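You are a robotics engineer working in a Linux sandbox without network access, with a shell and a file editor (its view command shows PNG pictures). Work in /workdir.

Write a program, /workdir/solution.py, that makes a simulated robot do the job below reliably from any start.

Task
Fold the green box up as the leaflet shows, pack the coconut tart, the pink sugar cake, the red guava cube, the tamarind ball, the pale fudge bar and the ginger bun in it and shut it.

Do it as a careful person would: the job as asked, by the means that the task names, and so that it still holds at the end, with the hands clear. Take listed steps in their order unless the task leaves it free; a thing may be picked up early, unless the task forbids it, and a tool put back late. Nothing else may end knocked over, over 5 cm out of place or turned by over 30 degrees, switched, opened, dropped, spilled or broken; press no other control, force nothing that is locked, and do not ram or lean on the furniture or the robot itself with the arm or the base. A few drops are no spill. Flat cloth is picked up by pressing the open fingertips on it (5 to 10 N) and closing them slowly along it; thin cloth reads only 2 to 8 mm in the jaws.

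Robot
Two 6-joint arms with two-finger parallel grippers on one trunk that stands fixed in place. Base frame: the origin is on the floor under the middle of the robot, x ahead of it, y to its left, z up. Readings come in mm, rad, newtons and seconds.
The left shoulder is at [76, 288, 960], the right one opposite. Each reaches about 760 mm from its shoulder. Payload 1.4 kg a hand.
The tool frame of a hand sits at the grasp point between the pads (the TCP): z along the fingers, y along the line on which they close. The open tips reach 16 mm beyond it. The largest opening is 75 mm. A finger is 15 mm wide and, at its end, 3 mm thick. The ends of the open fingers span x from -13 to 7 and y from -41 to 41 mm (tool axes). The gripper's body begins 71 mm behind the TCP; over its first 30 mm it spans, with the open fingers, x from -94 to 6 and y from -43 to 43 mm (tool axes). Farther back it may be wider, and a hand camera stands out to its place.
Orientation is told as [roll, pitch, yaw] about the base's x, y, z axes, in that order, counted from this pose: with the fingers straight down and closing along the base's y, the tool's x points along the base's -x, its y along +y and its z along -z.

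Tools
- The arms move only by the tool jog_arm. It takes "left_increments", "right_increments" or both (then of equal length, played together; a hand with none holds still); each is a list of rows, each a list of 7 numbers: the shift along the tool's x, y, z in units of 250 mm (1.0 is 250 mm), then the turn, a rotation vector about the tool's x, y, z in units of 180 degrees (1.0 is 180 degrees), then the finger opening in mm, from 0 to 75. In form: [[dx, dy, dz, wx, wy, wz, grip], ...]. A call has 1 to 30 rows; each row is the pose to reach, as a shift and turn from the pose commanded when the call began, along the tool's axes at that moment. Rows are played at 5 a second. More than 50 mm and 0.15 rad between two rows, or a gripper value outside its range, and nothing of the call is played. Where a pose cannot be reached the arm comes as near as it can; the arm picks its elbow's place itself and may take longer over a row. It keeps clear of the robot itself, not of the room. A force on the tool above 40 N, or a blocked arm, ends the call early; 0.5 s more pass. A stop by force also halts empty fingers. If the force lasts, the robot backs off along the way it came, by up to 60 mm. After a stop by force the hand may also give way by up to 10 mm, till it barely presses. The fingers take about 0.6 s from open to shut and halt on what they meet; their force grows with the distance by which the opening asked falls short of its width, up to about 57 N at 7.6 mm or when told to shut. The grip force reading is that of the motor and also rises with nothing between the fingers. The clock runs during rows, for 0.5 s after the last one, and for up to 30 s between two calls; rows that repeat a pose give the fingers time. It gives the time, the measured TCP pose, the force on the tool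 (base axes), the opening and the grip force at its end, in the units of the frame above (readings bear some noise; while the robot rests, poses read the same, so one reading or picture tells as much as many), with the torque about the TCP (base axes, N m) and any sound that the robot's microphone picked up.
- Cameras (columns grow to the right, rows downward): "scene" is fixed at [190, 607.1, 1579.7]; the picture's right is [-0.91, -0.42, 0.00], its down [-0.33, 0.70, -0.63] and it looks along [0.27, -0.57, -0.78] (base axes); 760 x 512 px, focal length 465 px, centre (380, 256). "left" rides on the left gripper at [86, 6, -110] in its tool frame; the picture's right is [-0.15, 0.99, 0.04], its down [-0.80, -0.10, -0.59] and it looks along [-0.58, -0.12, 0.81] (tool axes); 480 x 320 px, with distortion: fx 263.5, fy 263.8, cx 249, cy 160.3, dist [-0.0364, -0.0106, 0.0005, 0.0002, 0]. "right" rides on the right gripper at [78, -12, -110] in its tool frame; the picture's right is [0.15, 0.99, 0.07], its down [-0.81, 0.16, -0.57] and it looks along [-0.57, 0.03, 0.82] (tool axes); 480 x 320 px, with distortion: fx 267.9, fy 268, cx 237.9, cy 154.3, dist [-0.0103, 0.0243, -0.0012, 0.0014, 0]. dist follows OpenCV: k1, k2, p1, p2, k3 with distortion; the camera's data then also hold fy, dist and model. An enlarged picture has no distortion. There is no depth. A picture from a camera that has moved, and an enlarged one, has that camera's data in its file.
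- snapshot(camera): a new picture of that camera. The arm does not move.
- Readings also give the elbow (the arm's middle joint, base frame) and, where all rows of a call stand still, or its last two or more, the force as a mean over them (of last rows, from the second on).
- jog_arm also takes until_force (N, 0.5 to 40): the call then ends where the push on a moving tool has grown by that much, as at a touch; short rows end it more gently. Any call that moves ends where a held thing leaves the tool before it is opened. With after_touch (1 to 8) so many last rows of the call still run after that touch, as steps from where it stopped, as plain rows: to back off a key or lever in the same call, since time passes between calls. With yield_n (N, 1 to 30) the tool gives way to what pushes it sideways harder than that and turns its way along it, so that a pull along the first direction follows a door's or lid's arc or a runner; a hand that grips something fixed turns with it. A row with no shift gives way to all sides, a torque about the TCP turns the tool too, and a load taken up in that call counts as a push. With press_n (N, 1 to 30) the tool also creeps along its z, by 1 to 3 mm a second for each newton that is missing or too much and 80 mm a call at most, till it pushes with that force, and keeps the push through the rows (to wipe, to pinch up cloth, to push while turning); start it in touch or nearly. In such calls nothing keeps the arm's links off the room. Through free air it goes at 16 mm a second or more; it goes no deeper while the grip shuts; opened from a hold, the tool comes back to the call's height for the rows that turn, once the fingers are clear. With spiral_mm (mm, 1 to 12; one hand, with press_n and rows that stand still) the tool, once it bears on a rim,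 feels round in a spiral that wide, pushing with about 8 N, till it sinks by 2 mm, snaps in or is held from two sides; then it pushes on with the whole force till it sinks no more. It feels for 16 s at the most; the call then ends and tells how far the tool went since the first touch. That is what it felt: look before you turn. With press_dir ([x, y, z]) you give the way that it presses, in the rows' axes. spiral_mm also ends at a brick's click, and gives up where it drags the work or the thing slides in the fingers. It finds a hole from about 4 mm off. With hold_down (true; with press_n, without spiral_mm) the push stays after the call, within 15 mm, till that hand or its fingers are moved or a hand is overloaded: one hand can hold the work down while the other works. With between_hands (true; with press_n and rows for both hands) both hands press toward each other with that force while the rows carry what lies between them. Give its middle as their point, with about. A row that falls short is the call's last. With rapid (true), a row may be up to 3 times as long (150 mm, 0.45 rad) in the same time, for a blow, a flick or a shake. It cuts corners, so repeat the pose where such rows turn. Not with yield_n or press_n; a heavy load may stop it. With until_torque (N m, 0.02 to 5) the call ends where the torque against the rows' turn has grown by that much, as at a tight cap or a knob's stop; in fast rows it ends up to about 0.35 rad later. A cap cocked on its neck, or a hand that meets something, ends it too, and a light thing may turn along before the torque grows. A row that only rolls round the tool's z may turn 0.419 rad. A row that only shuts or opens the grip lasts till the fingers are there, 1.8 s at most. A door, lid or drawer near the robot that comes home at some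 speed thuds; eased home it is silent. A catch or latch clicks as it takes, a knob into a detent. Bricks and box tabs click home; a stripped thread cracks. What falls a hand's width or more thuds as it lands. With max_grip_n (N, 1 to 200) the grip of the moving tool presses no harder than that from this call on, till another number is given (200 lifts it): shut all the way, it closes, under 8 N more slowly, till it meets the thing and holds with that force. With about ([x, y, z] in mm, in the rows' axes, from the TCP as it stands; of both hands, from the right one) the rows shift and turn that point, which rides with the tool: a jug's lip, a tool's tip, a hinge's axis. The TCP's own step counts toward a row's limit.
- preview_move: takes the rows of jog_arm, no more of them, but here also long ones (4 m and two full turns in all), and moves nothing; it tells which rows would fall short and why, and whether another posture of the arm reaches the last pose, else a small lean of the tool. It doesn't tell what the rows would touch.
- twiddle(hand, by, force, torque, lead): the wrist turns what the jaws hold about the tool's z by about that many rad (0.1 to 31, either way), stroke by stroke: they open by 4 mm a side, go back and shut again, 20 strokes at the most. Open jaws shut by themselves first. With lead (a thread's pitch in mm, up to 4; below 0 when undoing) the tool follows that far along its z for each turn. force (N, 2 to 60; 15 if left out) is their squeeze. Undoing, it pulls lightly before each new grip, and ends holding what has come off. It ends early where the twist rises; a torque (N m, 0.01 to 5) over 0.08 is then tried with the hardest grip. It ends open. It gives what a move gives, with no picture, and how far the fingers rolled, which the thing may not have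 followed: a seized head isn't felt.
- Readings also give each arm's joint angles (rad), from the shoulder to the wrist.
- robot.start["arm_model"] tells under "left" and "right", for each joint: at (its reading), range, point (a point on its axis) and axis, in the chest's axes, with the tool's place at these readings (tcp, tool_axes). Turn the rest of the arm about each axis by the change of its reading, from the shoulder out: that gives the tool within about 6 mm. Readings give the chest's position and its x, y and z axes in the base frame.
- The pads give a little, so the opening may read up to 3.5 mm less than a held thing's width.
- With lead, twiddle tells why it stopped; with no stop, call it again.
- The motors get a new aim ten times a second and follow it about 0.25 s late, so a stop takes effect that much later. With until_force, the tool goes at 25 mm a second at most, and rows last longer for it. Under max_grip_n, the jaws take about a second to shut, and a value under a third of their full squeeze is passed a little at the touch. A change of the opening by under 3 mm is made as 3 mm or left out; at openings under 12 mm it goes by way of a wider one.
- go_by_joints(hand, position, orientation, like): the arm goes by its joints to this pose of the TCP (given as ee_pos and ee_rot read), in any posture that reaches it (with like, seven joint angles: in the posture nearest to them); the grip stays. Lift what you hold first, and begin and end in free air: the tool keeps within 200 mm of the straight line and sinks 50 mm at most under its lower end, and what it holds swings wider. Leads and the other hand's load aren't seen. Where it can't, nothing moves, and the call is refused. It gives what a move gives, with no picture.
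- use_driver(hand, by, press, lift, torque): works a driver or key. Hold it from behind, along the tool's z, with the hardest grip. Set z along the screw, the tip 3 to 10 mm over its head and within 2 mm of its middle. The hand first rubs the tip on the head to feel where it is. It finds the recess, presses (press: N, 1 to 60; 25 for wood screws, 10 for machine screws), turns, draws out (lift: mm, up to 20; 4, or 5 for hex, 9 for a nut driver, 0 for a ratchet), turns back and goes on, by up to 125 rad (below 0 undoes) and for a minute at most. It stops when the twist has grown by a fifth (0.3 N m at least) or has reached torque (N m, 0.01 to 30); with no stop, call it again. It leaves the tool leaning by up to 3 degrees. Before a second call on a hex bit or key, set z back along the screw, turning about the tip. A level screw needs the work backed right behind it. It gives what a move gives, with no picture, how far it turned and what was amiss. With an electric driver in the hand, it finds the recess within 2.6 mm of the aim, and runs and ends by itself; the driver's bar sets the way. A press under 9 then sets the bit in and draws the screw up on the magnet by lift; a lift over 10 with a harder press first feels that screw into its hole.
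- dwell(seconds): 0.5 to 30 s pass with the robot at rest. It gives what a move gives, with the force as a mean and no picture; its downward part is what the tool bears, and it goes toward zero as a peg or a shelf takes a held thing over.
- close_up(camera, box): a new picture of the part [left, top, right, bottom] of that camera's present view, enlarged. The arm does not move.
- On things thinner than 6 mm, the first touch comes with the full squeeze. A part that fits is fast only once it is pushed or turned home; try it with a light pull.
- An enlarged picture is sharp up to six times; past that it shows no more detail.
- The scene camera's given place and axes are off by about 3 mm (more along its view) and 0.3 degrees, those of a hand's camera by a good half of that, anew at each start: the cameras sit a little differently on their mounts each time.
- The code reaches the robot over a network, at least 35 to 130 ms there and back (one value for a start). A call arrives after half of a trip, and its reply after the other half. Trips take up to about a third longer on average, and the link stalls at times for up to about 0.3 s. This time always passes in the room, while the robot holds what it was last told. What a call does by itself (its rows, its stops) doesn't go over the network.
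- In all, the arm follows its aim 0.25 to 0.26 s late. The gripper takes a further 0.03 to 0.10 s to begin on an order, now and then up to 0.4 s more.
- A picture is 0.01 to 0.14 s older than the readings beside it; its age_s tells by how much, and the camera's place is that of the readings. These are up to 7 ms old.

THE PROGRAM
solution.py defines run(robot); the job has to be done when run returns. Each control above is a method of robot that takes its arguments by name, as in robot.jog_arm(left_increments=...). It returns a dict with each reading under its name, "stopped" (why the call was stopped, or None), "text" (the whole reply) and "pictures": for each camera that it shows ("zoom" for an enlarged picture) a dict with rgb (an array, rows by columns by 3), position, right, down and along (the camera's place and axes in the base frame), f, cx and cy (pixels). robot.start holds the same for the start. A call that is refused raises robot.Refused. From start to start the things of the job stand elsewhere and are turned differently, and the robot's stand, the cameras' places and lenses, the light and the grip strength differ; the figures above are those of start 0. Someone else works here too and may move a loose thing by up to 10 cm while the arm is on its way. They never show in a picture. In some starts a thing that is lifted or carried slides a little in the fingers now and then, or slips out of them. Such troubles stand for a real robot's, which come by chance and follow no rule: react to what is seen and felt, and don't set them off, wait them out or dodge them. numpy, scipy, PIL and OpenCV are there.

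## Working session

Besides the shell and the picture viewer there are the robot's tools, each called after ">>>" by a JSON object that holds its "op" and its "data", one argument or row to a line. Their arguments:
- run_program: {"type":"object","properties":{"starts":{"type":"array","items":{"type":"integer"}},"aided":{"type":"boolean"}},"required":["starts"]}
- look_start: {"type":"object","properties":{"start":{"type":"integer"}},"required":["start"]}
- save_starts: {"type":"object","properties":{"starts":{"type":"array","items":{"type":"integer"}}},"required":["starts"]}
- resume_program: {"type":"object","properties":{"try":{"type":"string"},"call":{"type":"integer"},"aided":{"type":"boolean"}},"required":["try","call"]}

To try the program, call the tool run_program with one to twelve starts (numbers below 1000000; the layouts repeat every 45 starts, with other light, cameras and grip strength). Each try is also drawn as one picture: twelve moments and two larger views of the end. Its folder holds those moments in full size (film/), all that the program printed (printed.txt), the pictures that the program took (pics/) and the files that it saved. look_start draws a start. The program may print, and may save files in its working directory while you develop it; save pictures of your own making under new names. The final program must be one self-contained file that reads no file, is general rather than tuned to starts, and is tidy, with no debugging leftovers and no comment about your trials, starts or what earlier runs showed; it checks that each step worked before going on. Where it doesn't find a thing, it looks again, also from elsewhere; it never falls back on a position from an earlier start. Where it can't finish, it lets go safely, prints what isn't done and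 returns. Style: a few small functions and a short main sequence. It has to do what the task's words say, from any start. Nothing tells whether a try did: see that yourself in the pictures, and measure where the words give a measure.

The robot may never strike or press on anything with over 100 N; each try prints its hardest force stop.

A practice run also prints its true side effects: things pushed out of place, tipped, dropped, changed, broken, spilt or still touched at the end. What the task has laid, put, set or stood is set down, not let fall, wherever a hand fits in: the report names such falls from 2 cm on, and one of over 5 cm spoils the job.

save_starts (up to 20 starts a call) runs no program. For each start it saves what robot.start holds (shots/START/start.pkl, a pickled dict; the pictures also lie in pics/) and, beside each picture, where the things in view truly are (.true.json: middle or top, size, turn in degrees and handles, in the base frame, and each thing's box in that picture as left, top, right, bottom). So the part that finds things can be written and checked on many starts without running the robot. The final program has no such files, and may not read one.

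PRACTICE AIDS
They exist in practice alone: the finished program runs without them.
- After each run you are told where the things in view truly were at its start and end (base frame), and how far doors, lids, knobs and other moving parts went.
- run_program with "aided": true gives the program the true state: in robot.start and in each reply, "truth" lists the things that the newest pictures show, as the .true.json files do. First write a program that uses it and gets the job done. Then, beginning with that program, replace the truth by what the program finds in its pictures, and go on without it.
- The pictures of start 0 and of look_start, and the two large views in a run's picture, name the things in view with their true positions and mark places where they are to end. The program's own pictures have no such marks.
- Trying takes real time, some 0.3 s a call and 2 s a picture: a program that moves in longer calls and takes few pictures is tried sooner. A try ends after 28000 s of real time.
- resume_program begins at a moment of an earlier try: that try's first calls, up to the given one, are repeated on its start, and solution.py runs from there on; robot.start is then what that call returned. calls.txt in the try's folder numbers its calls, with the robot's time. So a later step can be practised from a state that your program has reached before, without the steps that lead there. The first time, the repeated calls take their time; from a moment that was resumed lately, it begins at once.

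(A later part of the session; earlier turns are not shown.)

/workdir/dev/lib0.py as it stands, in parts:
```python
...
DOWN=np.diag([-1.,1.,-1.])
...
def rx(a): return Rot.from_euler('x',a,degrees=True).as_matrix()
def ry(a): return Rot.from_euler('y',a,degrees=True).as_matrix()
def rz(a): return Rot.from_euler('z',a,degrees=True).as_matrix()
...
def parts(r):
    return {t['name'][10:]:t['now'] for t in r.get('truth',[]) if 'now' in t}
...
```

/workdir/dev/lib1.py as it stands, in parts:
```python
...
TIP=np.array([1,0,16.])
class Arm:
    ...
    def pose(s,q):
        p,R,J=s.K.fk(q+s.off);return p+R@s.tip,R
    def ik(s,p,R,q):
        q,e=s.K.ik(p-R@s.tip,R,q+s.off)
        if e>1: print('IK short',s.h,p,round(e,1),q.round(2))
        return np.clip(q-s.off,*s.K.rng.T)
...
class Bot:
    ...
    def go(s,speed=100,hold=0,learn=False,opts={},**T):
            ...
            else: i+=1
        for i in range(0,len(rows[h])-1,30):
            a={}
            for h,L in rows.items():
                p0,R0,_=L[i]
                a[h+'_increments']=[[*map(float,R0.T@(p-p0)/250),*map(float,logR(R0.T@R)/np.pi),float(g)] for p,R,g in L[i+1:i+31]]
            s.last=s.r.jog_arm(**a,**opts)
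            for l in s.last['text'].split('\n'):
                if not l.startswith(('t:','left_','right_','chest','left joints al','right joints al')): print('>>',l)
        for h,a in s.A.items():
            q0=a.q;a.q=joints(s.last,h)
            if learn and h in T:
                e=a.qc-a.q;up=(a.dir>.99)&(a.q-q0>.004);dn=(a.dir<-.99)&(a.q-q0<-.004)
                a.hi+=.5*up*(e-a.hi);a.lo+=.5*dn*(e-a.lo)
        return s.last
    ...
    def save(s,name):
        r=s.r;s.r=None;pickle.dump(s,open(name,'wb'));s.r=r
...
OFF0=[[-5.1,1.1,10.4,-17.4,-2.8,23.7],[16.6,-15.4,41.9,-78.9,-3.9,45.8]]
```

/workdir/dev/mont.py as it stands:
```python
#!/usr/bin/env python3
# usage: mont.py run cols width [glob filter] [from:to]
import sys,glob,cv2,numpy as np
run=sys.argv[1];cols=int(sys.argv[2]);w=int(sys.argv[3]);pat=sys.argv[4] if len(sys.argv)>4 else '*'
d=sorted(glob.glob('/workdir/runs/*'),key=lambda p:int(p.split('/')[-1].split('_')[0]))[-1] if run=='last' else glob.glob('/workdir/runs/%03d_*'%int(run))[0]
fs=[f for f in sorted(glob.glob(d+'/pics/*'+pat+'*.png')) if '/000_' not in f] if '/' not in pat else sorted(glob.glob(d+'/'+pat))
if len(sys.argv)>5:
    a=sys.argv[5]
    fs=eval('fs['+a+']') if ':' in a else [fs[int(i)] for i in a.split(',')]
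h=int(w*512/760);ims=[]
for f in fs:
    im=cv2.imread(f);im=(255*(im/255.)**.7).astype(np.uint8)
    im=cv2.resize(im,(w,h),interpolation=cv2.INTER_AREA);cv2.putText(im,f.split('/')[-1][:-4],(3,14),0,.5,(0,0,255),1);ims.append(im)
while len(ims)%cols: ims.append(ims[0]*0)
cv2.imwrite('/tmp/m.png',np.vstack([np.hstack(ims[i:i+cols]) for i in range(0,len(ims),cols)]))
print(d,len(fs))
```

>>> {"op": "run_program", "data": {
  "starts": [0],
  "aided": true
}}

```text
start 0: the program ran to its end; ended at 42 s after 52 calls; force stops 0; side effects: sweet box inner is still touched; sweet box back is still touched; picture: runs/012_start0/film.png
truly, at the start (base frame, mm): green box middle [428.0, 93.0, 738.0], turned 19.0 degrees; coconut tart middle [664.0, -187.0, 751.0], turned -24.0 degrees; green box inside top [427.0, 95.0, 739.0], turned 19.0 degrees; pink sugar cake middle [620.0, -255.0, 752.0], turned -53.0 degrees; red guava cube middle [514.0, -202.0, 752.0], turned 165.0 degrees; tamarind ball middle [566.0, -325.0, 753.0], turned 88.0 degrees; pale fudge bar middle [590.0, -146.0, 750.0], turned -166.0 degrees; ginger bun middle [499.0, -278.0, 752.0], turned 173.0 degrees; green box left side middle [307.0, 51.0, 738.0], turned to 0.0 degrees (shut 90.0, open 0.0); green box left back ear middle [273.0, 149.0, 738.0], turned to 0.0 degrees (shut 90.0, open 0.0); green box left front ear middle [341.0, -48.0, 738.0], turned to 0.0 degrees (shut 90.0, open 0.0); green box back wall middle [394.0, 191.0, 738.0], turned to -0.0 degrees (shut 90.0, open 0.0); green box front wall middle [462.0, -4.0, 738.0], turned to -0.0 degrees (shut 90.0, open 0.0); green box wall top middle [470.0, -28.0, 738.0], turned to -0.0 degrees (shut 90.0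, open 0.0); green box left lid wing middle [249.0, 248.0, 738.0], turned to 0.0 degrees (shut 90.0, open 0.0); green box inner wall middle [478.0, -51.0, 738.0], turned to 0.0 degrees (shut 90.0, open 0.0)
truly, at the end (base frame, mm): green box middle [428.0, 94.0, 738.0], turned 19.0 degrees; coconut tart middle [664.0, -187.0, 751.0], turned -24.0 degrees; green box inside top [427.0, 95.0, 739.0], turned 19.0 degrees; pink sugar cake middle [620.0, -255.0, 752.0], turned -53.0 degrees; red guava cube middle [514.0, -202.0, 752.0], turned 165.0 degrees; tamarind ball middle [566.0, -325.0, 753.0], turned 88.0 degrees; pale fudge bar middle [590.0, -146.0, 750.0], turned -166.0 degrees; ginger bun middle [499.0, -278.0, 752.0], turned 173.0 degrees; green box back wall middle [395.0, 192.0, 738.0], turned to 0.0 degrees (shut 90.0, open 0.0); green box inner wall middle [475.0, -47.0, 758.0], turned to 10.2 degrees (shut 90.0, open 0.0); green box left back ear middle [274.0, 150.0, 739.0], turned to 1.4 degrees (shut 90.0, open 0.0); green box wall top middle [468.0, -27.0, 746.0], turned to 11.1 degrees (shut 90.0, open 0.0); green box left front ear middle [340.0, -47.0, 738.0], turned to 0.0 degrees (shut 90.0, open 0.0); green box front wall middle [460.0, -4.0, 741.0], turned to 9.3 degrees (shut 90.0, open 0.0); green box left side middle [306.0, 53.0, 738.0], turned to 0.1 degrees (shut 90.0, open 0.0); green box lid middle [364.0, 285.0, 738.0], turned to -0.0 degrees (shut 90.0, open 0.0)
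truly, parts that move: green box left side turns from 90 (shut) to 0 (open) degrees: 0 at the start, 0 to 0.1 on the way, 0.1 at the end; green box left back ear turns from 90 (shut) to 0 (open) degrees: 0 at the start, 0 to 2.2 on the way, 1.4 at the end; green box left front ear turns from 90 (shut) to 0 (open) degrees: 0 at the start, 0 to 0 on the way, 0 at the end; green box back wall turns from 90 (shut) to 0 (open) degrees: -0 at the start, -0 to 2.3 on the way, 0 at the end; green box front wall turns from 90 (shut) to 0 (open) degrees: -0 at the start, -0 to 9.3 on the way, 9.3 at the end; green box wall top turns from 90 (shut) to 0 (open) degrees: -0 at the start, -0 to 11.1 on the way, 11.1 at the end; green box left lid wing turns from 90 (shut) to 0 (open) degrees: 0 at the start, 0 to 0 on the way, 0 at the end; green box inner wall turns from 90 (shut) to 0 (open) degrees: 0 at the start, 0 to 10.2 on the way, 10.2 at the end
': 0.1}
8 [ -63.4 -166.1    7. ] [ 0.6 -8.9 -3. ] {'back wall': 1.7, 'left back ear': 1.6, 'front wall': 0.9}
(20, 8) [ -61.7 -165.8   -1.6] [ 1.1 -8.3  8.8] {'back wall': 0.1, 'inner wall': 0.9, 'left back ear': 1.0, 'wall top': 0.9, 'left side': 0.1}
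0 [ -61.8 -165.7   -1.6] [-0.4 -9.4  7.8] {'back wall': 0.1, 'inner wall': 0.9, 'left back ear': 1.0, 'wall top': 0.9, 'left side': 0.1}
1 [ -61.6 -165.8   -1.4] [ 2.9 -8.1 -0.3] {'back wall': 0.1, 'inner wall': 0.9, 'left back ear': 1.0, 'wall top': 0.9, 'left side': 0.1}
2 [ -61.4 -165.8    1.4] [ 5.8 -8.  -4.5] {'back wall': 0.7, 'inner wall': 0.9, 'left back ear': 1.0, 'wall top': 0.9, 'left side': 0.1}
4 [ -61.3 -165.8    2.5] [ 0.4 -8.1 -3.4] {'back wall': 0.8, 'inner wall': 0.9, 'left back ear': 1.0, 'wall top': 0.9, 'front wall': 0.3, 'left side': 0.1}
8 [ -61.2 -165.7    7.8] [ 0.5 -6.8 -3.7] {'back wall': 1.5, 'inner wall': 0.9, 'left back ear': 1.4, 'wall top': 0.9, 'front wall': 1.9, 'left side': 0.1}
15 [ -60.7 -164.9   18.5] [ 0.  -7.5 -3.1] {'back wall': 2.3, 'inner wall': 2.0, 'left back ear': 2.2, 'wall top': 2.5, 'front wall': 4.4, 'left side': 0.1}
25 [ -61.3 -161.6   32. ] [ 0.8 -8.3 -1.8] {'back wall': 2.3, 'inner wall': 6.3, 'left back ear': 2.2, 'wall top': 7.2, 'front wall': 9.1, 'left side': 0.1}
(8, 14) [ -62.1 -164.3   -1.7] [ -9.  -13.7   2.7] {'inner wall': 0.7, 'left back ear': 0.8, 'wall top': 0.5, 'front wall': 0.1, 'left side': 0.1}
0 [ -61.6 -164.2   -1.8] [ -6.  -13.    1.6] {'inner wall': 0.7, 'left back ear': 0.8, 'wall top': 0.5, 'front wall': 0.1, 'left side': 0.1}
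1 [ -62.2 -164.1   -1.7] [  1.5 -12.7  -2.2] {'inner wall': 0.7, 'left back ear': 0.8, 'wall top': 0.5, 'front wall': 0.1, 'left side': 0.1}
2 [ -62.4 -164.1    0.9] [  2.4 -13.1  -3. ] {'back wall': 0.7, 'inner wall': 0.7, 'left back ear': 0.8, 'wall top': 0.5, 'front wall': 0.1, 'left side': 0.1}
4 [ -62.2 -163.9    4.4] [  3.3 -13.6  -4.3] {'back wall': 1.4, 'inner wall': 0.7, 'left back ear': 1.3, 'wall top': 0.5, 'front wall': 0.3, 'left side': 0.1}
8 [ -63.3 -163.9    6.7] [  1.  -12.9  -3. ] {'back wall': 1.5, 'inner wall': 0.7, 'left back ear': 1.4, 'wall top': 0.5, 'front wall': 1.5, 'left side': 0.1}
15 [ -63.1 -163.    14.6] [  1.5 -12.7  -2.9] {'back wall': 1.8, 'inner wall': 1.8, 'left back ear': 1.7, 'wall top': 2.3, 'front wall': 3.7, 'left side': 0.1}
25 [ -63.6 -157.9   29.2] [  1.9 -11.8  -1. ] {'inner wall': 10.1, 'left back ear': 1.4, 'wall top': 11.1, 'front wall': 9.3, 'left side': 0.1}
```

```bash
cd /workdir; cat > solution.py <<'E'
import sys,os
sys.path.insert(0,'/workdir/dev')
from lib1 import *
def run(robot):
    b=Bot(robot,OFF0)
    B=rz(19.1);O=np.array([428,93,736.3])
    W=lambda x,y,z:O+B@np.array([x,y,z])
    a=b.A['right']
    def st(tag,pic=True):
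        r=robot.snapshot(camera='right')
        print(tag,B.T@(a.pose(a.q)[0]-O),B.T@b.last['right_force'],[parts(r).get(k) for k in('front wall','wall top','inner wall')])
    RL=B@rz(-70)@ry(-35)@DOWN
    b.go(left=[(W(-30,45,100),RL,0),(W(-30,45,3),RL)],learn=True)
    b.go(left=(None,None,None,(0,0,-15)),hold=3)
    a.tip=TIP+[0,-20,0]
    X=-60;N=7
    RR=B@rx(40)@DOWN
    b.go(right=(W(X,-182,90),RR,40),learn=True)
    b.go(right=(W(X,-179,8),RR),learn=True)
    b.go(right=[(W(X,-177,1),RR,40,B@[0,0,-2]),(W(X,-172,1),RR,40,B@[0,4,-2]),(W(X,-172,1),RR,40,B@[0,N,-3])],speed=15,hold=2);st(0)
    for an,N in((10,7),(25,5),(40,2),(55,0)):
        d=np.array([0,-np.cos(np.radians(an)),np.sin(np.radians(an))])
        b.go(right=(W(*(d*88+[X,-81.5,0])),RR,40,-B@d*N),speed=40);st(an)
    b.go(right=(W(X,-115,55),B@rx(60)@DOWN,40),speed=45);st('in')
    a.tip=TIP
    b.go(right=(W(X,-110,50),None,0),speed=45);st('in')
    for y,z in[(-108,35),(-140,15),(-100,30),(-140,15),(-84,30),(-140,15),(-70,30),(-140,15)]:
        b.go(right=(W(X,y,z),),speed=45,hold=3);st((y,z))
    robot.dwell(seconds=10);st('10s')
    b.save('b.pkl')
E
```

```text
(no output)
```

>>> {"op": "run_program", "data": {
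  "starts": [0],
  "aided": true
}}

```text
start 0: the program ran to its end; ended at 52 s after 36 calls; force stops 1, the hardest at 43 N; side effects: sweet box is still touched; picture: runs/013_start0/film.png
truly, at the start (base frame, mm): green box middle [428.0, 93.0, 738.0], turned 19.0 degrees; coconut tart middle [664.0, -187.0, 751.0], turned -24.0 degrees; green box inside top [427.0, 95.0, 739.0], turned 19.0 degrees; pink sugar cake middle [620.0, -255.0, 752.0], turned -53.0 degrees; red guava cube middle [514.0, -202.0, 752.0], turned 165.0 degrees; tamarind ball middle [566.0, -325.0, 753.0], turned 88.0 degrees; pale fudge bar middle [590.0, -146.0, 750.0], turned -166.0 degrees; ginger bun middle [499.0, -278.0, 752.0], turned 173.0 degrees; green box left side middle [307.0, 51.0, 738.0], turned to 0.0 degrees (shut 90.0, open 0.0); green box left back ear middle [273.0, 149.0, 738.0], turned to 0.0 degrees (shut 90.0, open 0.0); green box left front ear middle [341.0, -48.0, 738.0], turned to 0.0 degrees (shut 90.0, open 0.0); green box back wall middle [394.0, 191.0, 738.0], turned to -0.0 degrees (shut 90.0, open 0.0); green box front wall middle [462.0, -4.0, 738.0], turned to -0.0 degrees (shut 90.0, open 0.0); green box wall top middle [470.0, -28.0, 738.0], turned to -0.0 degrees (shut 90.0, open 0.0); green box left lid wing middle [249.0, 248.0, 738.0], turned to 0.0 degrees (shut 90.0, open 0.0); green box inner wall middle [478.0, -51.0, 738.0], turned to 0.0 degrees (shut 90.0, open 0.0)
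truly, at the end (base frame, mm): green box middle [430.0, 92.0, 738.0], turned 19.0 degrees; coconut tart middle [664.0, -187.0, 751.0], turned -24.0 degrees; green box inside top [429.0, 94.0, 739.0], turned 19.0 degrees; pink sugar cake middle [620.0, -255.0, 752.0], turned -53.0 degrees; red guava cube middle [514.0, -202.0, 752.0], turned 165.0 degrees; tamarind ball middle [566.0, -325.0, 753.0], turned 88.0 degrees; pale fudge bar middle [590.0, -146.0, 750.0], turned -166.0 degrees; ginger bun middle [499.0, -278.0, 752.0], turned 173.0 degrees; green box back wall middle [396.0, 190.0, 738.0], turned to 0.0 degrees (shut 90.0, open 0.0); green box inner wall middle [480.0, -52.0, 738.0], turned to -0.0 degrees (shut 90.0, open 0.0); green box wall top middle [472.0, -29.0, 738.0], turned to -0.1 degrees (shut 90.0, open 0.0); green box left front ear middle [343.0, -49.0, 738.0], turned to 0.0 degrees (shut 90.0, open 0.0); green box front wall middle [464.0, -5.0, 738.0], turned to 0.0 degrees (shut 90.0, open 0.0); green box left back ear middle [276.0, 148.0, 738.0], turned to 0.0 degrees (shut 90.0, open 0.0); green box left side middle [309.0, 51.0, 738.0], turned to 0.0 degrees (shut 90.0, open 0.0); green box lid middle [365.0, 283.0, 738.0], turned to -0.0 degrees (shut 90.0, open 0.0)
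truly, parts that move: green box left side turns from 90 (shut) to 0 (open) degrees: 0 at the start, 0 to 0 on the way, 0 at the end; green box left back ear turns from 90 (shut) to 0 (open) degrees: 0 at the start, 0 to 0 on the way, 0 at the end; green box left front ear turns from 90 (shut) to 0 (open) degrees: 0 at the start, 0 to 0 on the way, 0 at the end; green box back wall turns from 90 (shut) to 0 (open) degrees: -0 at the start, -0 to -0 on the way, 0 at the end; green box front wall turns from 90 (shut) to 0 (open) degrees: -0 at the start, -0 to -0 on the way, 0 at the end; green box wall top turns from 90 (shut) to 0 (open) degrees: -0 at the start, -0.1 to -0 on the way, -0.1 at the end; green box left lid wing turns from 90 (shut) to 0 (open) degrees: 0 at the start, 0 to 0 on the way, 0 at the end; green box inner wall turns from 90 (shut) to 0 (open) degrees: 0 at the start, 0 to 0 on the way, -0 at the end
>> stops so far: 1, the hardest at 43 N
>> stopped in row 17 (left hand): the force on the tool passed its limit at 43 N (the readings are from after the stop); the commanded pose is now the measured one
>> stops so far: 1, the hardest at 43 N
>> stops so far: 1, the hardest at 43 N
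>> stops so far: 1, the hardest at 43 N
>> stops so far: 1, the hardest at 43 N
0 [ -60.2 -166.5   -0. ] [ 0.5 -6.1  0. ] [0.0, -0.0, -0.0]
>> stops so far: 1, the hardest at 43 N
10 [ -65.2 -137.5   18. ] [ 8.4 -0.1 -2.7] [0.0, -0.1, -0.0]
>> stops so far: 1, the hardest at 43 N
25 [ -66.2 -132.9   40.2] [ 3.2  0.1 -2.5] [0.0, -0.1, -0.0]
>> stops so far: 1, the hardest at 43 N
40 [ -64.4 -137.    56.3] [-1.2 -0.7 -3.2] [0.0, -0.1, -0.0]
>> stops so far: 1, the hardest at 43 N
55 [ -60.5 -127.2   73.1] [-0.3 -0.1 -2.9] [0.0, -0.1, -0.0]
>> stops so far: 1, the hardest at 43 N
in [ -59.4 -118.4   52.8] [-8.9  2.1  2.2] [0.0, -0.1, -0.0]
>> stops so far: 1, the hardest at 43 N
in [ -59.7 -110.8   50.3] [-8.1  3.7  3. ] [0.0, -0.1, -0.0]
>> stops so far: 1, the hardest at 43 N
(-108, 35) [ -58.5 -108.6   34.6] [-8.2  1.6  3.5] [0.0, -0.1, -0.0]
>> stops so far: 1, the hardest at 43 N
(-140, 15) [ -59.2 -141.7   15.8] [-7.8  3.2  3. ] [0.0, -0.1, -0.0]
>> stops so far: 1, the hardest at 43 N
(-100, 30) [ -60.7 -102.    26.2] [ 9.7 -3.1 -4. ] [0.0, -0.1, -0.0]
>> stops so far: 1, the hardest at 43 N
(-140, 15) [ -58.7 -139.8   16.8] [-9.5  4.9  3.6] [0.0, -0.1, -0.0]
>> stops so far: 1, the hardest at 43 N
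(-84, 30) [-59.8 -84.8  27.1] [ 8.1 -2.9 -4.1] [0.0, -0.1, -0.0]
>> stops so far: 1, the hardest at 43 N
(-140, 15) [ -59.1 -140.8   16.8] [-8.6  4.4  3.1] [0.0, -0.1, -0.0]
>> stops so far: 1, the hardest at 43 N
(-70, 30) [-58.5 -68.4  27.6] [ 8.2 -2.5 -3.6] [0.0, -0.1, -0.0]
>> stops so far: 1, the hardest at 43 N
(-140, 15) [ -59.7 -141.4   16.6] [-8.9  2.9  3.5] [0.0, -0.1, -0.0]
10s [ -59.7 -141.4   16.6] [-8.9  2.9  3.5] [0.0, -0.1, -0.0]
```

```bash
cd /workdir; dev/mont.py last 4 380
```

```text
/workdir/runs/013_start0 16
```

View /tmp/m.png

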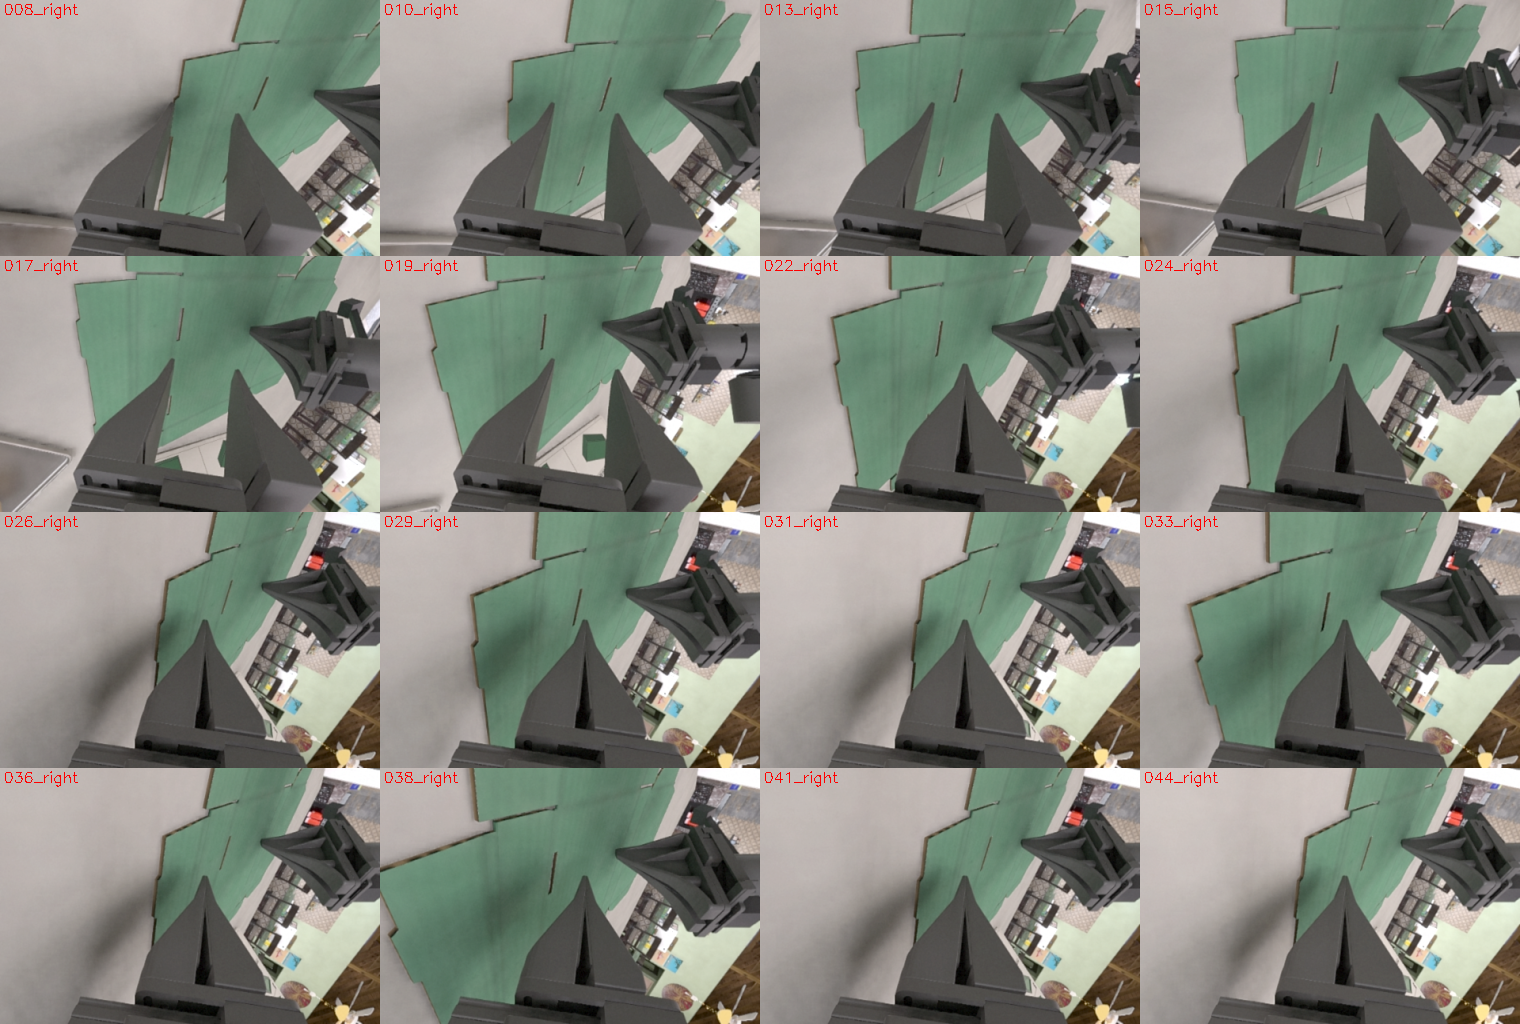

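```bash
cd /workdir; sed -i "s/'right joints al'))/'right joints al','stops so'))/" dev/lib1.py
python3 - <<'E'
s=open('/workdir/solution.py').read()
s=s.replace("(W(-30,45,3),RL)],learn=True)","(W(-30,45,15),RL)],learn=True);b.go(left=(W(-30,45,3),),speed=20)")
s=s.replace("rx(40)","rx(15)").replace("[X,-81.5,0])),RR,40","[X,-81.5,0])),B@rx(15+an*.7),40").replace(",1),RR",",0),RR").replace("((10,7),","((3,7),(10,7),")
open('/workdir/solution.py','w').write(s)
E
```

```text
(no output)
```

>>> {"op": "run_program", "data": {
  "starts": [0],
  "aided": true
}}

```text
start 0: the program ran to its end; ended at 71 s after 45 calls; force stops 1, the hardest at 42 N; side effects: the hand isn't clear of sweet box; picture: runs/014_start0/film.png
truly, at the start (base frame, mm): green box middle [428.0, 93.0, 738.0], turned 19.0 degrees; coconut tart middle [664.0, -187.0, 751.0], turned -24.0 degrees; green box inside top [427.0, 95.0, 739.0], turned 19.0 degrees; pink sugar cake middle [620.0, -255.0, 752.0], turned -53.0 degrees; red guava cube middle [514.0, -202.0, 752.0], turned 165.0 degrees; tamarind ball middle [566.0, -325.0, 753.0], turned 88.0 degrees; pale fudge bar middle [590.0, -146.0, 750.0], turned -166.0 degrees; ginger bun middle [499.0, -278.0, 752.0], turned 173.0 degrees; green box left side middle [307.0, 51.0, 738.0], turned to 0.0 degrees (shut 90.0, open 0.0); green box left back ear middle [273.0, 149.0, 738.0], turned to 0.0 degrees (shut 90.0, open 0.0); green box left front ear middle [341.0, -48.0, 738.0], turned to 0.0 degrees (shut 90.0, open 0.0); green box back wall middle [394.0, 191.0, 738.0], turned to -0.0 degrees (shut 90.0, open 0.0); green box front wall middle [462.0, -4.0, 738.0], turned to -0.0 degrees (shut 90.0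, open 0.0); green box wall top middle [470.0, -28.0, 738.0], turned to -0.0 degrees (shut 90.0, open 0.0); green box left lid wing middle [249.0, 248.0, 738.0], turned to 0.0 degrees (shut 90.0, open 0.0); green box inner wall middle [478.0, -51.0, 738.0], turned to 0.0 degrees (shut 90.0, open 0.0)
truly, at the end (base frame, mm): green box middle [426.0, 92.0, 738.0], turned 16.0 degrees; coconut tart middle [664.0, -187.0, 751.0], turned -24.0 degrees; green box inside top [426.0, 94.0, 739.0], turned 16.0 degrees; pink sugar cake middle [620.0, -255.0, 752.0], turned -53.0 degrees; red guava cube middle [514.0, -202.0, 752.0], turned 165.0 degrees; tamarind ball middle [566.0, -325.0, 753.0], turned 88.0 degrees; pale fudge bar middle [590.0, -146.0, 750.0], turned -166.0 degrees; ginger bun middle [499.0, -278.0, 752.0], turned 173.0 degrees; green box back wall middle [397.0, 191.0, 738.0], turned to -0.0 degrees (shut 90.0, open 0.0); green box left back ear middle [274.0, 155.0, 738.0], turned to 0.0 degrees (shut 90.0, open 0.0); green box left side middle [303.0, 56.0, 738.0], turned to 0.0 degrees (shut 90.0, open 0.0); green box left front ear middle [333.0, -45.0, 738.0], turned to 0.0 degrees (shut 90.0, open 0.0); green box inner wall middle [469.0, -54.0, 738.0], turned to -0.0 degrees (shut 90.0, open 0.0); green box lid middle [370.0, 286.0, 738.0], turned to 0.0 degrees (shut 90.0, open 0.0); green box wall top middle [462.0, -31.0, 738.0], turned to -0.0 degrees (shut 90.0, open 0.0); green box front wall middle [455.0, -7.0, 738.0], turned to 0.0 degrees (shut 90.0, open 0.0)
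truly, parts that move: green box left side turns from 90 (shut) to 0 (open) degrees: 0 at the start, 0 to 0 on the way, 0 at the end; green box left back ear turns from 90 (shut) to 0 (open) degrees: 0 at the start, 0 to 0 on the way, 0 at the end; green box left front ear turns from 90 (shut) to 0 (open) degrees: 0 at the start, 0 to 0 on the way, 0 at the end; green box back wall turns from 90 (shut) to 0 (open) degrees: -0 at the start, -0 to -0 on the way, -0 at the end; green box front wall turns from 90 (shut) to 0 (open) degrees: -0 at the start, -0 to 0.1 on the way, 0 at the end; green box wall top turns from 90 (shut) to 0 (open) degrees: -0 at the start, -0 to -0 on the way, -0 at the end; green box left lid wing turns from 90 (shut) to 0 (open) degrees: 0 at the start, 0 to 0 on the way, 0 at the end; green box inner wall turns from 90 (shut) to 0 (open) degrees: 0 at the start, 0 to 0 on the way, -0 at the end
  1.4  1.9 -0.8]
IK short right [432.5 -19.6 721.2] 31.0 [ 0.8  1.5  0.4  1.4  1.8 -0.7]
IK short right [431.5 -20.2 724.1] 31.8 [ 0.8  1.5  0.4  1.4  1.8 -0.7]
IK short right [430.6 -20.9 727.1] 32.3 [ 0.8  1.5  0.4  1.4  1.7 -0.7]
IK short right [429.6 -21.5 730. ] 33.0 [ 0.8  1.5  0.4  1.4  1.7 -0.7]
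IK short right [428.6 -22.2 732.9] 34.6 [ 0.8  1.4  0.4  1.4  1.6 -0.7]
IK short right [427.6 -22.8 735.8] 36.0 [ 0.7  1.4  0.4  1.4  1.6 -0.6]
IK short right [426.6 -23.5 738.7] 37.2 [ 0.7  1.4  0.4  1.4  1.5 -0.6]
IK short right [425.6 -24.1 741.7] 38.2 [ 0.7  1.4  0.4  1.4  1.4 -0.6]
IK short right [424.7 -24.8 744.6] 39.1 [ 0.7  1.4  0.4  1.4  1.4 -0.6]
IK short right [423.7 -25.5 747.5] 39.7 [ 0.6  1.4  0.4  1.4  1.3 -0.6]
IK short right [422.7 -26.1 750.4] 40.1 [ 0.6  1.4  0.4  1.4  1.3 -0.5]
IK short right [421.7 -26.8 753.3] 40.2 [ 0.6  1.4  0.4  1.5  1.2 -0.5]
IK short right [420.7 -27.4 756.3] 39.9 [ 0.6  1.4  0.4  1.5  1.2 -0.5]
IK short right [419.7 -28.1 759.2] 5.3 [ 0.5  1.6  0.   1.5  1.1 -0.5]
IK short right [418.8 -28.7 762.1] 35.7 [ 0.5  1.5  0.3  1.5  1.1 -0.5]
IK short right [417.8 -29.4 765. ] 11.3 [ 0.5  1.4  0.3  1.5  1.  -0.4]
>> right hand out of reach, approached as far as the arm can: row 29 (row 29: joint 4 at its end (1 is at the shoulder); short by 3.0 mm and 0.087 rad)
>> right hand out of reach, approached as far as the arm can: row 1 (row 1: joint 4 at its end (1 is at the shoulder); short by 2.0 mm and 0.07 rad)
in [-130.6 -165.5   82.5] [ 2.3 -1.5  3.2] [0.0, None, None]
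>> right hand out of reach, approached as far as the arm can: row 1 (row 1: joint 4 at its end (1 is at the shoulder); short by 19.0 mm and 0.017 rad)
in [-125.1 -165.5   96.9] [ 0.5 -2.5  4.2] [0.0, None, None]
(-108, 35) [-120.1 -156.    84.3] [ 0.8 -2.6  4.7] [0.0, -0.0, -0.0]
>> right hand out of reach, approached as far as the arm can: row 1 (row 1: joint 4 at its end (1 is at the shoulder); short by 15.0 mm and 0.0 rad)
(-140, 15) [-120.1 -156.    84.3] [ 0.2 -2.6  5. ] [0.0, -0.0, -0.0]
(-100, 30) [ -78.6 -146.9  126.2] [-1.6 -0.4 -4.8] [0.0, -0.0, -0.0]
(-140, 15) [-109.5 -155.8   86.7] [3.5 0.5 4.6] [0.0, -0.0, -0.0]
(-84, 30) [ -65.4 -141.1  126.1] [-2.1 -0.6 -6. ] [0.0, -0.0, -0.0]
(-140, 15) [-111.2 -155.7   84.4] [ 3.3 -0.1  4.9] [0.0, -0.0, -0.0]
(-70, 30) [ -53.4 -134.5  125.5] [-1.7 -0.7 -4.7] [0.0, -0.0, -0.0]
(-140, 15) [-110.6 -155.3   87.2] [ 3.6 -0.1  4.4] [0.0, -0.0, -0.0]
10s [-110.6 -155.3   87.2] [ 3.6 -0.1  4.4] [0.0, -0.0, -0.0]
```

```bash
cd /workdir; dev/mont.py last 6 280
```

```text
/workdir/runs/014_start0 17
```

View /tmp/m.png

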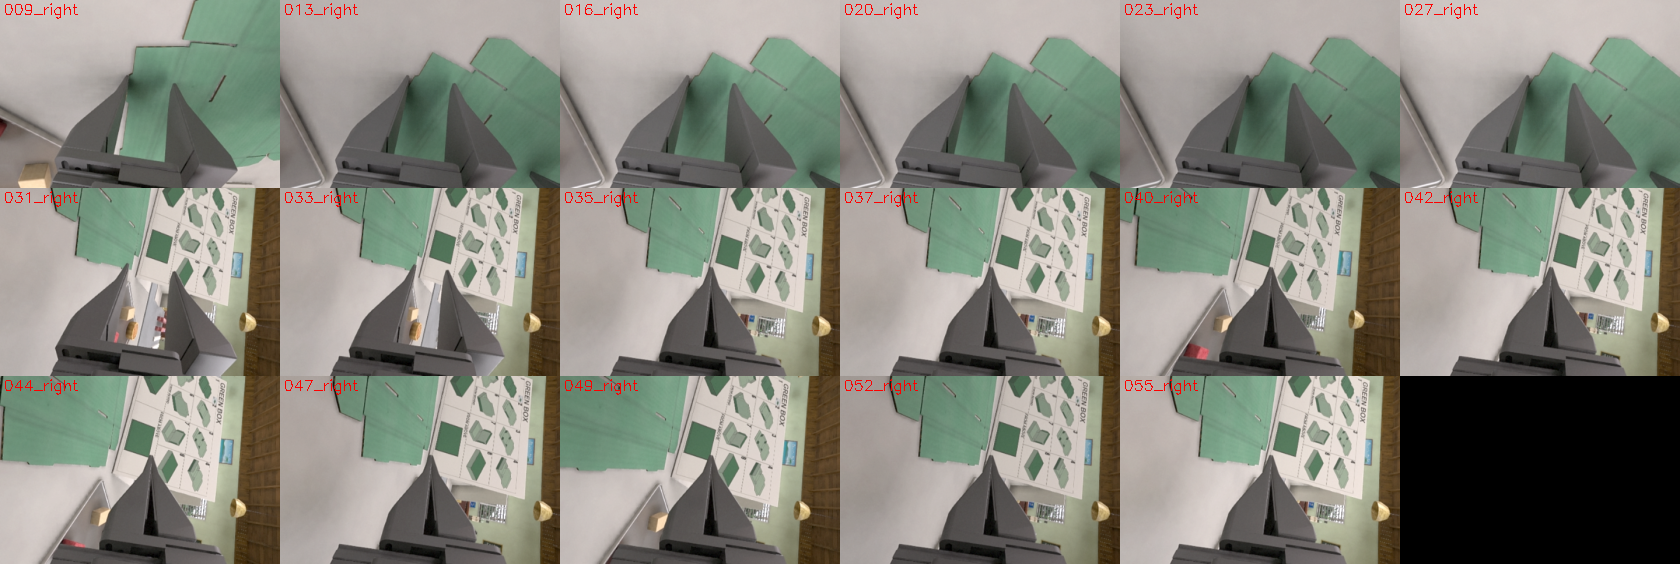

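```bash
cd /workdir; sed -i 's/B@rx(15+an\*.7),40/B@rx(15+an*.7)@DOWN,40/' solution.py; sed -i "s/if e>1: print('IK short',s.h,p,round(e,1),q.round(2))/if e>1: raise Exception(('IK short',s.h,p,round(e,1),list(q.round(2))))/" dev/lib1.py
```

```text
(no output)
```

>>> {"op": "run_program", "data": {
  "starts": [0],
  "aided": true
}}

```text
start 0: the program ran to its end; ended at 53 s after 39 calls; force stops 0; side effects: sweet box is still touched; picture: runs/015_start0/film.png
truly, at the start (base frame, mm): green box middle [428.0, 93.0, 738.0], turned 19.0 degrees; coconut tart middle [664.0, -187.0, 751.0], turned -24.0 degrees; green box inside top [427.0, 95.0, 739.0], turned 19.0 degrees; pink sugar cake middle [620.0, -255.0, 752.0], turned -53.0 degrees; red guava cube middle [514.0, -202.0, 752.0], turned 165.0 degrees; tamarind ball middle [566.0, -325.0, 753.0], turned 88.0 degrees; pale fudge bar middle [590.0, -146.0, 750.0], turned -166.0 degrees; ginger bun middle [499.0, -278.0, 752.0], turned 173.0 degrees; green box left side middle [307.0, 51.0, 738.0], turned to 0.0 degrees (shut 90.0, open 0.0); green box left back ear middle [273.0, 149.0, 738.0], turned to 0.0 degrees (shut 90.0, open 0.0); green box left front ear middle [341.0, -48.0, 738.0], turned to 0.0 degrees (shut 90.0, open 0.0); green box back wall middle [394.0, 191.0, 738.0], turned to -0.0 degrees (shut 90.0, open 0.0); green box front wall middle [462.0, -4.0, 738.0], turned to -0.0 degrees (shut 90.0, open 0.0); green box wall top middle [470.0, -28.0, 738.0], turned to -0.0 degrees (shut 90.0, open 0.0); green box left lid wing middle [249.0, 248.0, 738.0], turned to 0.0 degrees (shut 90.0, open 0.0); green box inner wall middle [478.0, -51.0, 738.0],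 turned to 0.0 degrees (shut 90.0, open 0.0)
truly, at the end (base frame, mm): green box middle [430.0, 92.0, 738.0], turned 19.0 degrees; coconut tart middle [664.0, -187.0, 751.0], turned -24.0 degrees; green box inside top [430.0, 93.0, 739.0], turned 19.0 degrees; pink sugar cake middle [620.0, -255.0, 752.0], turned -53.0 degrees; red guava cube middle [514.0, -202.0, 752.0], turned 165.0 degrees; tamarind ball middle [566.0, -325.0, 753.0], turned 88.0 degrees; pale fudge bar middle [590.0, -146.0, 750.0], turned -166.0 degrees; ginger bun middle [499.0, -278.0, 752.0], turned 173.0 degrees; green box back wall middle [397.0, 189.0, 738.0], turned to 0.0 degrees (shut 90.0, open 0.0); green box inner wall middle [479.0, -53.0, 739.0], turned to 1.0 degrees (shut 90.0, open 0.0); green box wall top middle [472.0, -30.0, 738.0], turned to 0.8 degrees (shut 90.0, open 0.0); green box left front ear middle [343.0, -49.0, 738.0], turned to -0.0 degrees (shut 90.0, open 0.0); green box front wall middle [464.0, -6.0, 738.0], turned to -0.0 degrees (shut 90.0, open 0.0); green box left back ear middle [276.0, 148.0, 738.0], turned to 0.0 degrees (shut 90.0, open 0.0); green box left side middle [309.0, 50.0, 738.0], turned to 0.0 degrees (shut 90.0, open 0.0); green box lid middle [366.0, 282.0, 738.0], turned to -0.0 degrees (shut 90.0, open 0.0)
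truly, parts that move: green box left side turns from 90 (shut) to 0 (open) degrees: 0 at the start, 0 to 0 on the way, 0 at the end; green box left back ear turns from 90 (shut) to 0 (open) degrees: 0 at the start, 0 to 0 on the way, 0 at the end; green box left front ear turns from 90 (shut) to 0 (open) degrees: 0 at the start, 0 to 0 on the way, -0 at the end; green box back wall turns from 90 (shut) to 0 (open) degrees: -0 at the start, -0 to -0 on the way, 0 at the end; green box front wall turns from 90 (shut) to 0 (open) degrees: -0 at the start, -0 to 2.9 on the way, -0 at the end; green box wall top turns from 90 (shut) to 0 (open) degrees: -0 at the start, -0 to 1.3 on the way, 0.8 at the end; green box left lid wing turns from 90 (shut) to 0 (open) degrees: 0 at the start, 0 to 0 on the way, 0 at the end; green box inner wall turns from 90 (shut) to 0 (open) degrees: 0 at the start, 0 to 1 on the way, 1 at the end
0 [ -62.1 -166.8   -1.8] [-8.3 -7.3  4.4] [0.0, -0.0, -0.0]
3 [ -62.2 -167.6   -1.4] [ 5.7 -4.8 -3.3] [0.0, -0.0, -0.0]
10 [ -62.3 -167.2    5.5] [ 5.8 -4.6 -3.3] [2.9, 1.3, 1.0]
25 [ -63.7 -148.    31.8] [-0.8  0.6 -3.1] [-0.0, 0.8, 1.0]
40 [ -62.6 -147.1   48.2] [-6.9  1.  -0.4] [-0.0, 0.8, 1.0]
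55 [ -58.3 -134.5   71. ] [-7.9  2.8  1.6] [-0.0, 0.8, 1.0]
in [ -60.7 -117.6   52.7] [ 1.9 -1.2  3.3] [-0.0, 0.8, 1.0]
in [ -57.2 -110.4   50.3] [-8.1  3.6  2.1] [-0.0, 0.8, 1.0]
(-108, 35) [ -56.  -108.    34.8] [-6.8  1.9  2.7] [-0.0, 0.8, 1.0]
(-140, 15) [ -57.8 -140.    16.6] [-8.7  4.1  3.1] [-0.0, 0.8, 1.0]
(-100, 30) [ -59.9 -100.4   25.8] [ 8.6 -3.3 -4.1] [-0.0, 0.8, 1.0]
(-140, 15) [ -57.4 -141.3   17.6] [-9.1  4.3  3.2] [-0.0, 0.8, 1.0]
(-84, 30) [-58.7 -84.   25.4] [ 8.7 -2.9 -4.9] [-0.0, 0.8, 1.0]
(-140, 15) [ -58.7 -141.7   17.1] [-8.5  4.7  3.2] [-0.0, 0.8, 1.0]
(-70, 30) [-59.3 -70.8  26.5] [ 8.  -1.4 -3.9] [-0.0, 0.8, 1.0]
(-140, 15) [ -58.5 -140.9   16.5] [-8.3  3.   3.1] [-0.0, 0.8, 1.0]
10s [ -58.5 -140.9   16.5] [-8.3  3.   3.1] [-0.0, 0.8, 1.0]
```

```bash
cd /workdir; cat > solution.py <<'E'
import sys,os
sys.path.insert(0,'/workdir/dev')
from lib1 import *
def run(robot):
    b=Bot(robot,OFF0)
    B=rz(19.1);O=np.array([428,93,736.3])
    W=lambda x,y,z:O+B@np.array([x,y,z])
    a=b.A['right']
    def st(tag,pic=True):
        r=robot.snapshot(camera='right')
        print(tag,B.T@(a.pose(a.q)[0]-O),B.T@b.last['right_force'],[parts(r).get(k) for k in('front wall','wall top','inner wall')])
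    RL=B@rz(-70)@ry(-35)@DOWN
    b.go(left=[(W(-30,55,100),RL,0),(W(-30,55,15),RL)],learn=True);b.go(left=(W(-30,55,3),),speed=20)
    b.go(left=(None,None,None,(0,0,-15)),hold=3)
    a.tip=TIP+[0,-37.5,0]
    X=-60;N=10
    RR=B@rx(15)@DOWN
    b.go(right=(W(X,-182,90),RR,75),learn=True)
    b.go(right=(W(X,-179,8),RR),learn=True)
    b.go(right=[(W(X,-177,0),RR,75,B@[0,0,-2]),(W(X,-172,0),RR,75,B@[0,4,-2]),(W(X,-172,0),RR,75,B@[0,N,-3])],speed=15,hold=2);st(0)
    for an,N in((3,10),(10,10),(25,10),(32,8)):
        d=np.array([0,-np.cos(np.radians(an)),np.sin(np.radians(an))])
        b.go(right=(W(*(d*88+[X,-81.5,0])),RR,75,-B@d*N),speed=40);st(an)
    for y,z,t in[(-115,35,30),(-110,25,30),(-135,10,40),(-95,25,30),(-120,10,30),(-84,30,25),(-115,15,30),(-70,30,30),(-115,15,30)]:
        b.go(right=(W(X,y,z),B@rx(t)@DOWN),speed=45,hold=3);st((y,z))
    robot.dwell(seconds=10);st('10s')
    b.save('b.pkl')
E
```

```text
(no output)
```

>>> {"op": "run_program", "data": {
  "starts": [0],
  "aided": true
}}

```text
start 0: the program ran to its end; ended at 50 s after 35 calls; force stops 0; side effects: sweet box is still touched; sweet box inner is still touched; picture: runs/016_start0/film.png
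truly, at the start (base frame, mm): green box middle [428.0, 93.0, 738.0], turned 19.0 degrees; coconut tart middle [664.0, -187.0, 751.0], turned -24.0 degrees; green box inside top [427.0, 95.0, 739.0], turned 19.0 degrees; pink sugar cake middle [620.0, -255.0, 752.0], turned -53.0 degrees; red guava cube middle [514.0, -202.0, 752.0], turned 165.0 degrees; tamarind ball middle [566.0, -325.0, 753.0], turned 88.0 degrees; pale fudge bar middle [590.0, -146.0, 750.0], turned -166.0 degrees; ginger bun middle [499.0, -278.0, 752.0], turned 173.0 degrees; green box left side middle [307.0, 51.0, 738.0], turned to 0.0 degrees (shut 90.0, open 0.0); green box left back ear middle [273.0, 149.0, 738.0], turned to 0.0 degrees (shut 90.0, open 0.0); green box left front ear middle [341.0, -48.0, 738.0], turned to 0.0 degrees (shut 90.0, open 0.0); green box back wall middle [394.0, 191.0, 738.0], turned to -0.0 degrees (shut 90.0, open 0.0); green box front wall middle [462.0, -4.0, 738.0], turned to -0.0 degrees (shut 90.0, open 0.0); green box wall top middle [470.0, -28.0, 738.0], turned to -0.0 degrees (shut 90.0, open 0.0); green box left lid wing middle [249.0, 248.0, 738.0], turned to 0.0 degrees (shut 90.0, open 0.0); green box inner wall middle [478.0, -51.0, 738.0], turned to 0.0 degrees (shut 90.0, open 0.0)
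truly, at the end (base frame, mm): green box middle [432.0, 93.0, 738.0], turned 18.0 degrees; coconut tart middle [664.0, -187.0, 751.0], turned -24.0 degrees; green box inside top [431.0, 95.0, 739.0], turned 18.0 degrees; pink sugar cake middle [620.0, -255.0, 752.0], turned -53.0 degrees; red guava cube middle [514.0, -202.0, 752.0], turned 165.0 degrees; tamarind ball middle [566.0, -325.0, 753.0], turned 88.0 degrees; pale fudge bar middle [590.0, -146.0, 750.0], turned -166.0 degrees; ginger bun middle [499.0, -278.0, 752.0], turned 173.0 degrees; green box back wall middle [399.0, 191.0, 738.0], turned to 0.0 degrees (shut 90.0, open 0.0); green box inner wall middle [480.0, -51.0, 742.0], turned to 2.9 degrees (shut 90.0, open 0.0); green box wall top middle [472.0, -28.0, 739.0], turned to 2.9 degrees (shut 90.0, open 0.0); green box left front ear middle [343.0, -47.0, 738.0], turned to -0.0 degrees (shut 90.0, open 0.0); green box front wall middle [464.0, -5.0, 738.0], turned to 1.5 degrees (shut 90.0, open 0.0); green box left back ear middle [278.0, 150.0, 738.0], turned to 0.0 degrees (shut 90.0, open 0.0); green box left side middle [310.0, 53.0, 738.0], turned to 0.0 degrees (shut 90.0, open 0.0); green box lid middle [368.0, 284.0, 738.0], turned to -0.0 degrees (shut 90.0, open 0.0)
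truly, parts that move: green box left side turns from 90 (shut) to 0 (open) degrees: 0 at the start, 0 to 0 on the way, 0 at the end; green box left back ear turns from 90 (shut) to 0 (open) degrees: 0 at the start, 0 to 0 on the way, 0 at the end; green box left front ear turns from 90 (shut) to 0 (open) degrees: 0 at the start, 0 to 0 on the way, -0 at the end; green box back wall turns from 90 (shut) to 0 (open) degrees: -0 at the start, -0 to -0 on the way, 0 at the end; green box front wall turns from 90 (shut) to 0 (open) degrees: -0 at the start, -0 to 13.1 on the way, 1.5 at the end; green box wall top turns from 90 (shut) to 0 (open) degrees: -0 at the start, -0 to 11.5 on the way, 2.9 at the end; green box left lid wing turns from 90 (shut) to 0 (open) degrees: 0 at the start, 0 to 0 on the way, 0 at the end; green box inner wall turns from 90 (shut) to 0 (open) degrees: 0 at the start, 0 to 10.3 on the way, 2.9 at the end
0 [ -61.3 -168.    -1.7] [ -5.8 -11.2   4. ] [0.0, -0.0, -0.0]
3 [ -61.  -167.7   -0.6] [  0.3 -12.7  -4.6] [0.4, -0.0, -0.0]
10 [ -61.3 -166.9    9.2] [  0.7 -11.7  -3.2] [3.6, 2.9, 2.5]
25 [ -61.7 -162.1   29.3] [  1.4 -10.6  -1.4] [9.2, 10.4, 9.6]
32 [ -61.5 -159.4   36.1] [ 0.2 -9.2 -2.5] [13.1, 11.5, 10.3]
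(-115, 35) [ -62.1 -162.7   27.5] [ 0.2 -6.   4.4] [8.6, 9.8, 9.3]
(-110, 25) [ -62.3 -163.5   21.6] [ -2.5 -10.9   5.3] [4.8, 9.8, 9.3]
(-135, 10) [ -61.7 -167.8   -0.5] [-1.1 -4.9  2.7] [0.0, 0.2, 0.4]
(-95, 25) [ -60.6 -165.6   11.4] [ -1.4 -14.   -2.5] [3.4, 4.2, 3.8]
(-120, 10) [ -61.9 -167.5    2.7] [-0.2 -6.   2.8] [0.5, 1.9, 1.9]
(-84, 30) [ -61.  -162.4   18.5] [ -1.1 -15.3  -0.9] [3.9, 8.5, 8.1]
(-115, 15) [ -61.8 -166.1    8.9] [-0.7 -7.4  3.2] [2.2, 3.9, 3.9]
(-70, 30) [ -61.5 -160.9   20.9] [ -4.3 -18.4   1.2] [3.7, 9.9, 9.6]
(-115, 15) [ -62.7 -165.9    5.7] [-1.9 -6.7  2.8] [1.5, 2.9, 2.9]
10s [ -62.7 -165.9    5.7] [-1.9 -6.7  2.8] [1.5, 2.9, 2.9]
```

```bash
cd /workdir; python3 - <<'E'
s=open('/workdir/solution.py').read()
s=s.replace("((3,10),(10,10),(25,10),(32,8))","((3,10),(25,10),(40,8),(55,5),(70,2),(80,0))")
s=s.replace("d*88","d*(88 if an<60 else 75)")
s=s.replace("[(-115,35,30),(-110,25,30),(-135,10,40),(-95,25,30),(-120,10,30),(-84,30,25),(-115,15,30),(-70,30,30),(-115,15,30)]","[(-95,50,30),(-105,30,30),(-135,10,40),(-95,30,30),(-125,10,40),(-82,30,20),(-120,15,40),(-68,30,20),(-115,15,30)]")
open('/workdir/solution.py','w').write(s)
E
```

```text
(no output)
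```

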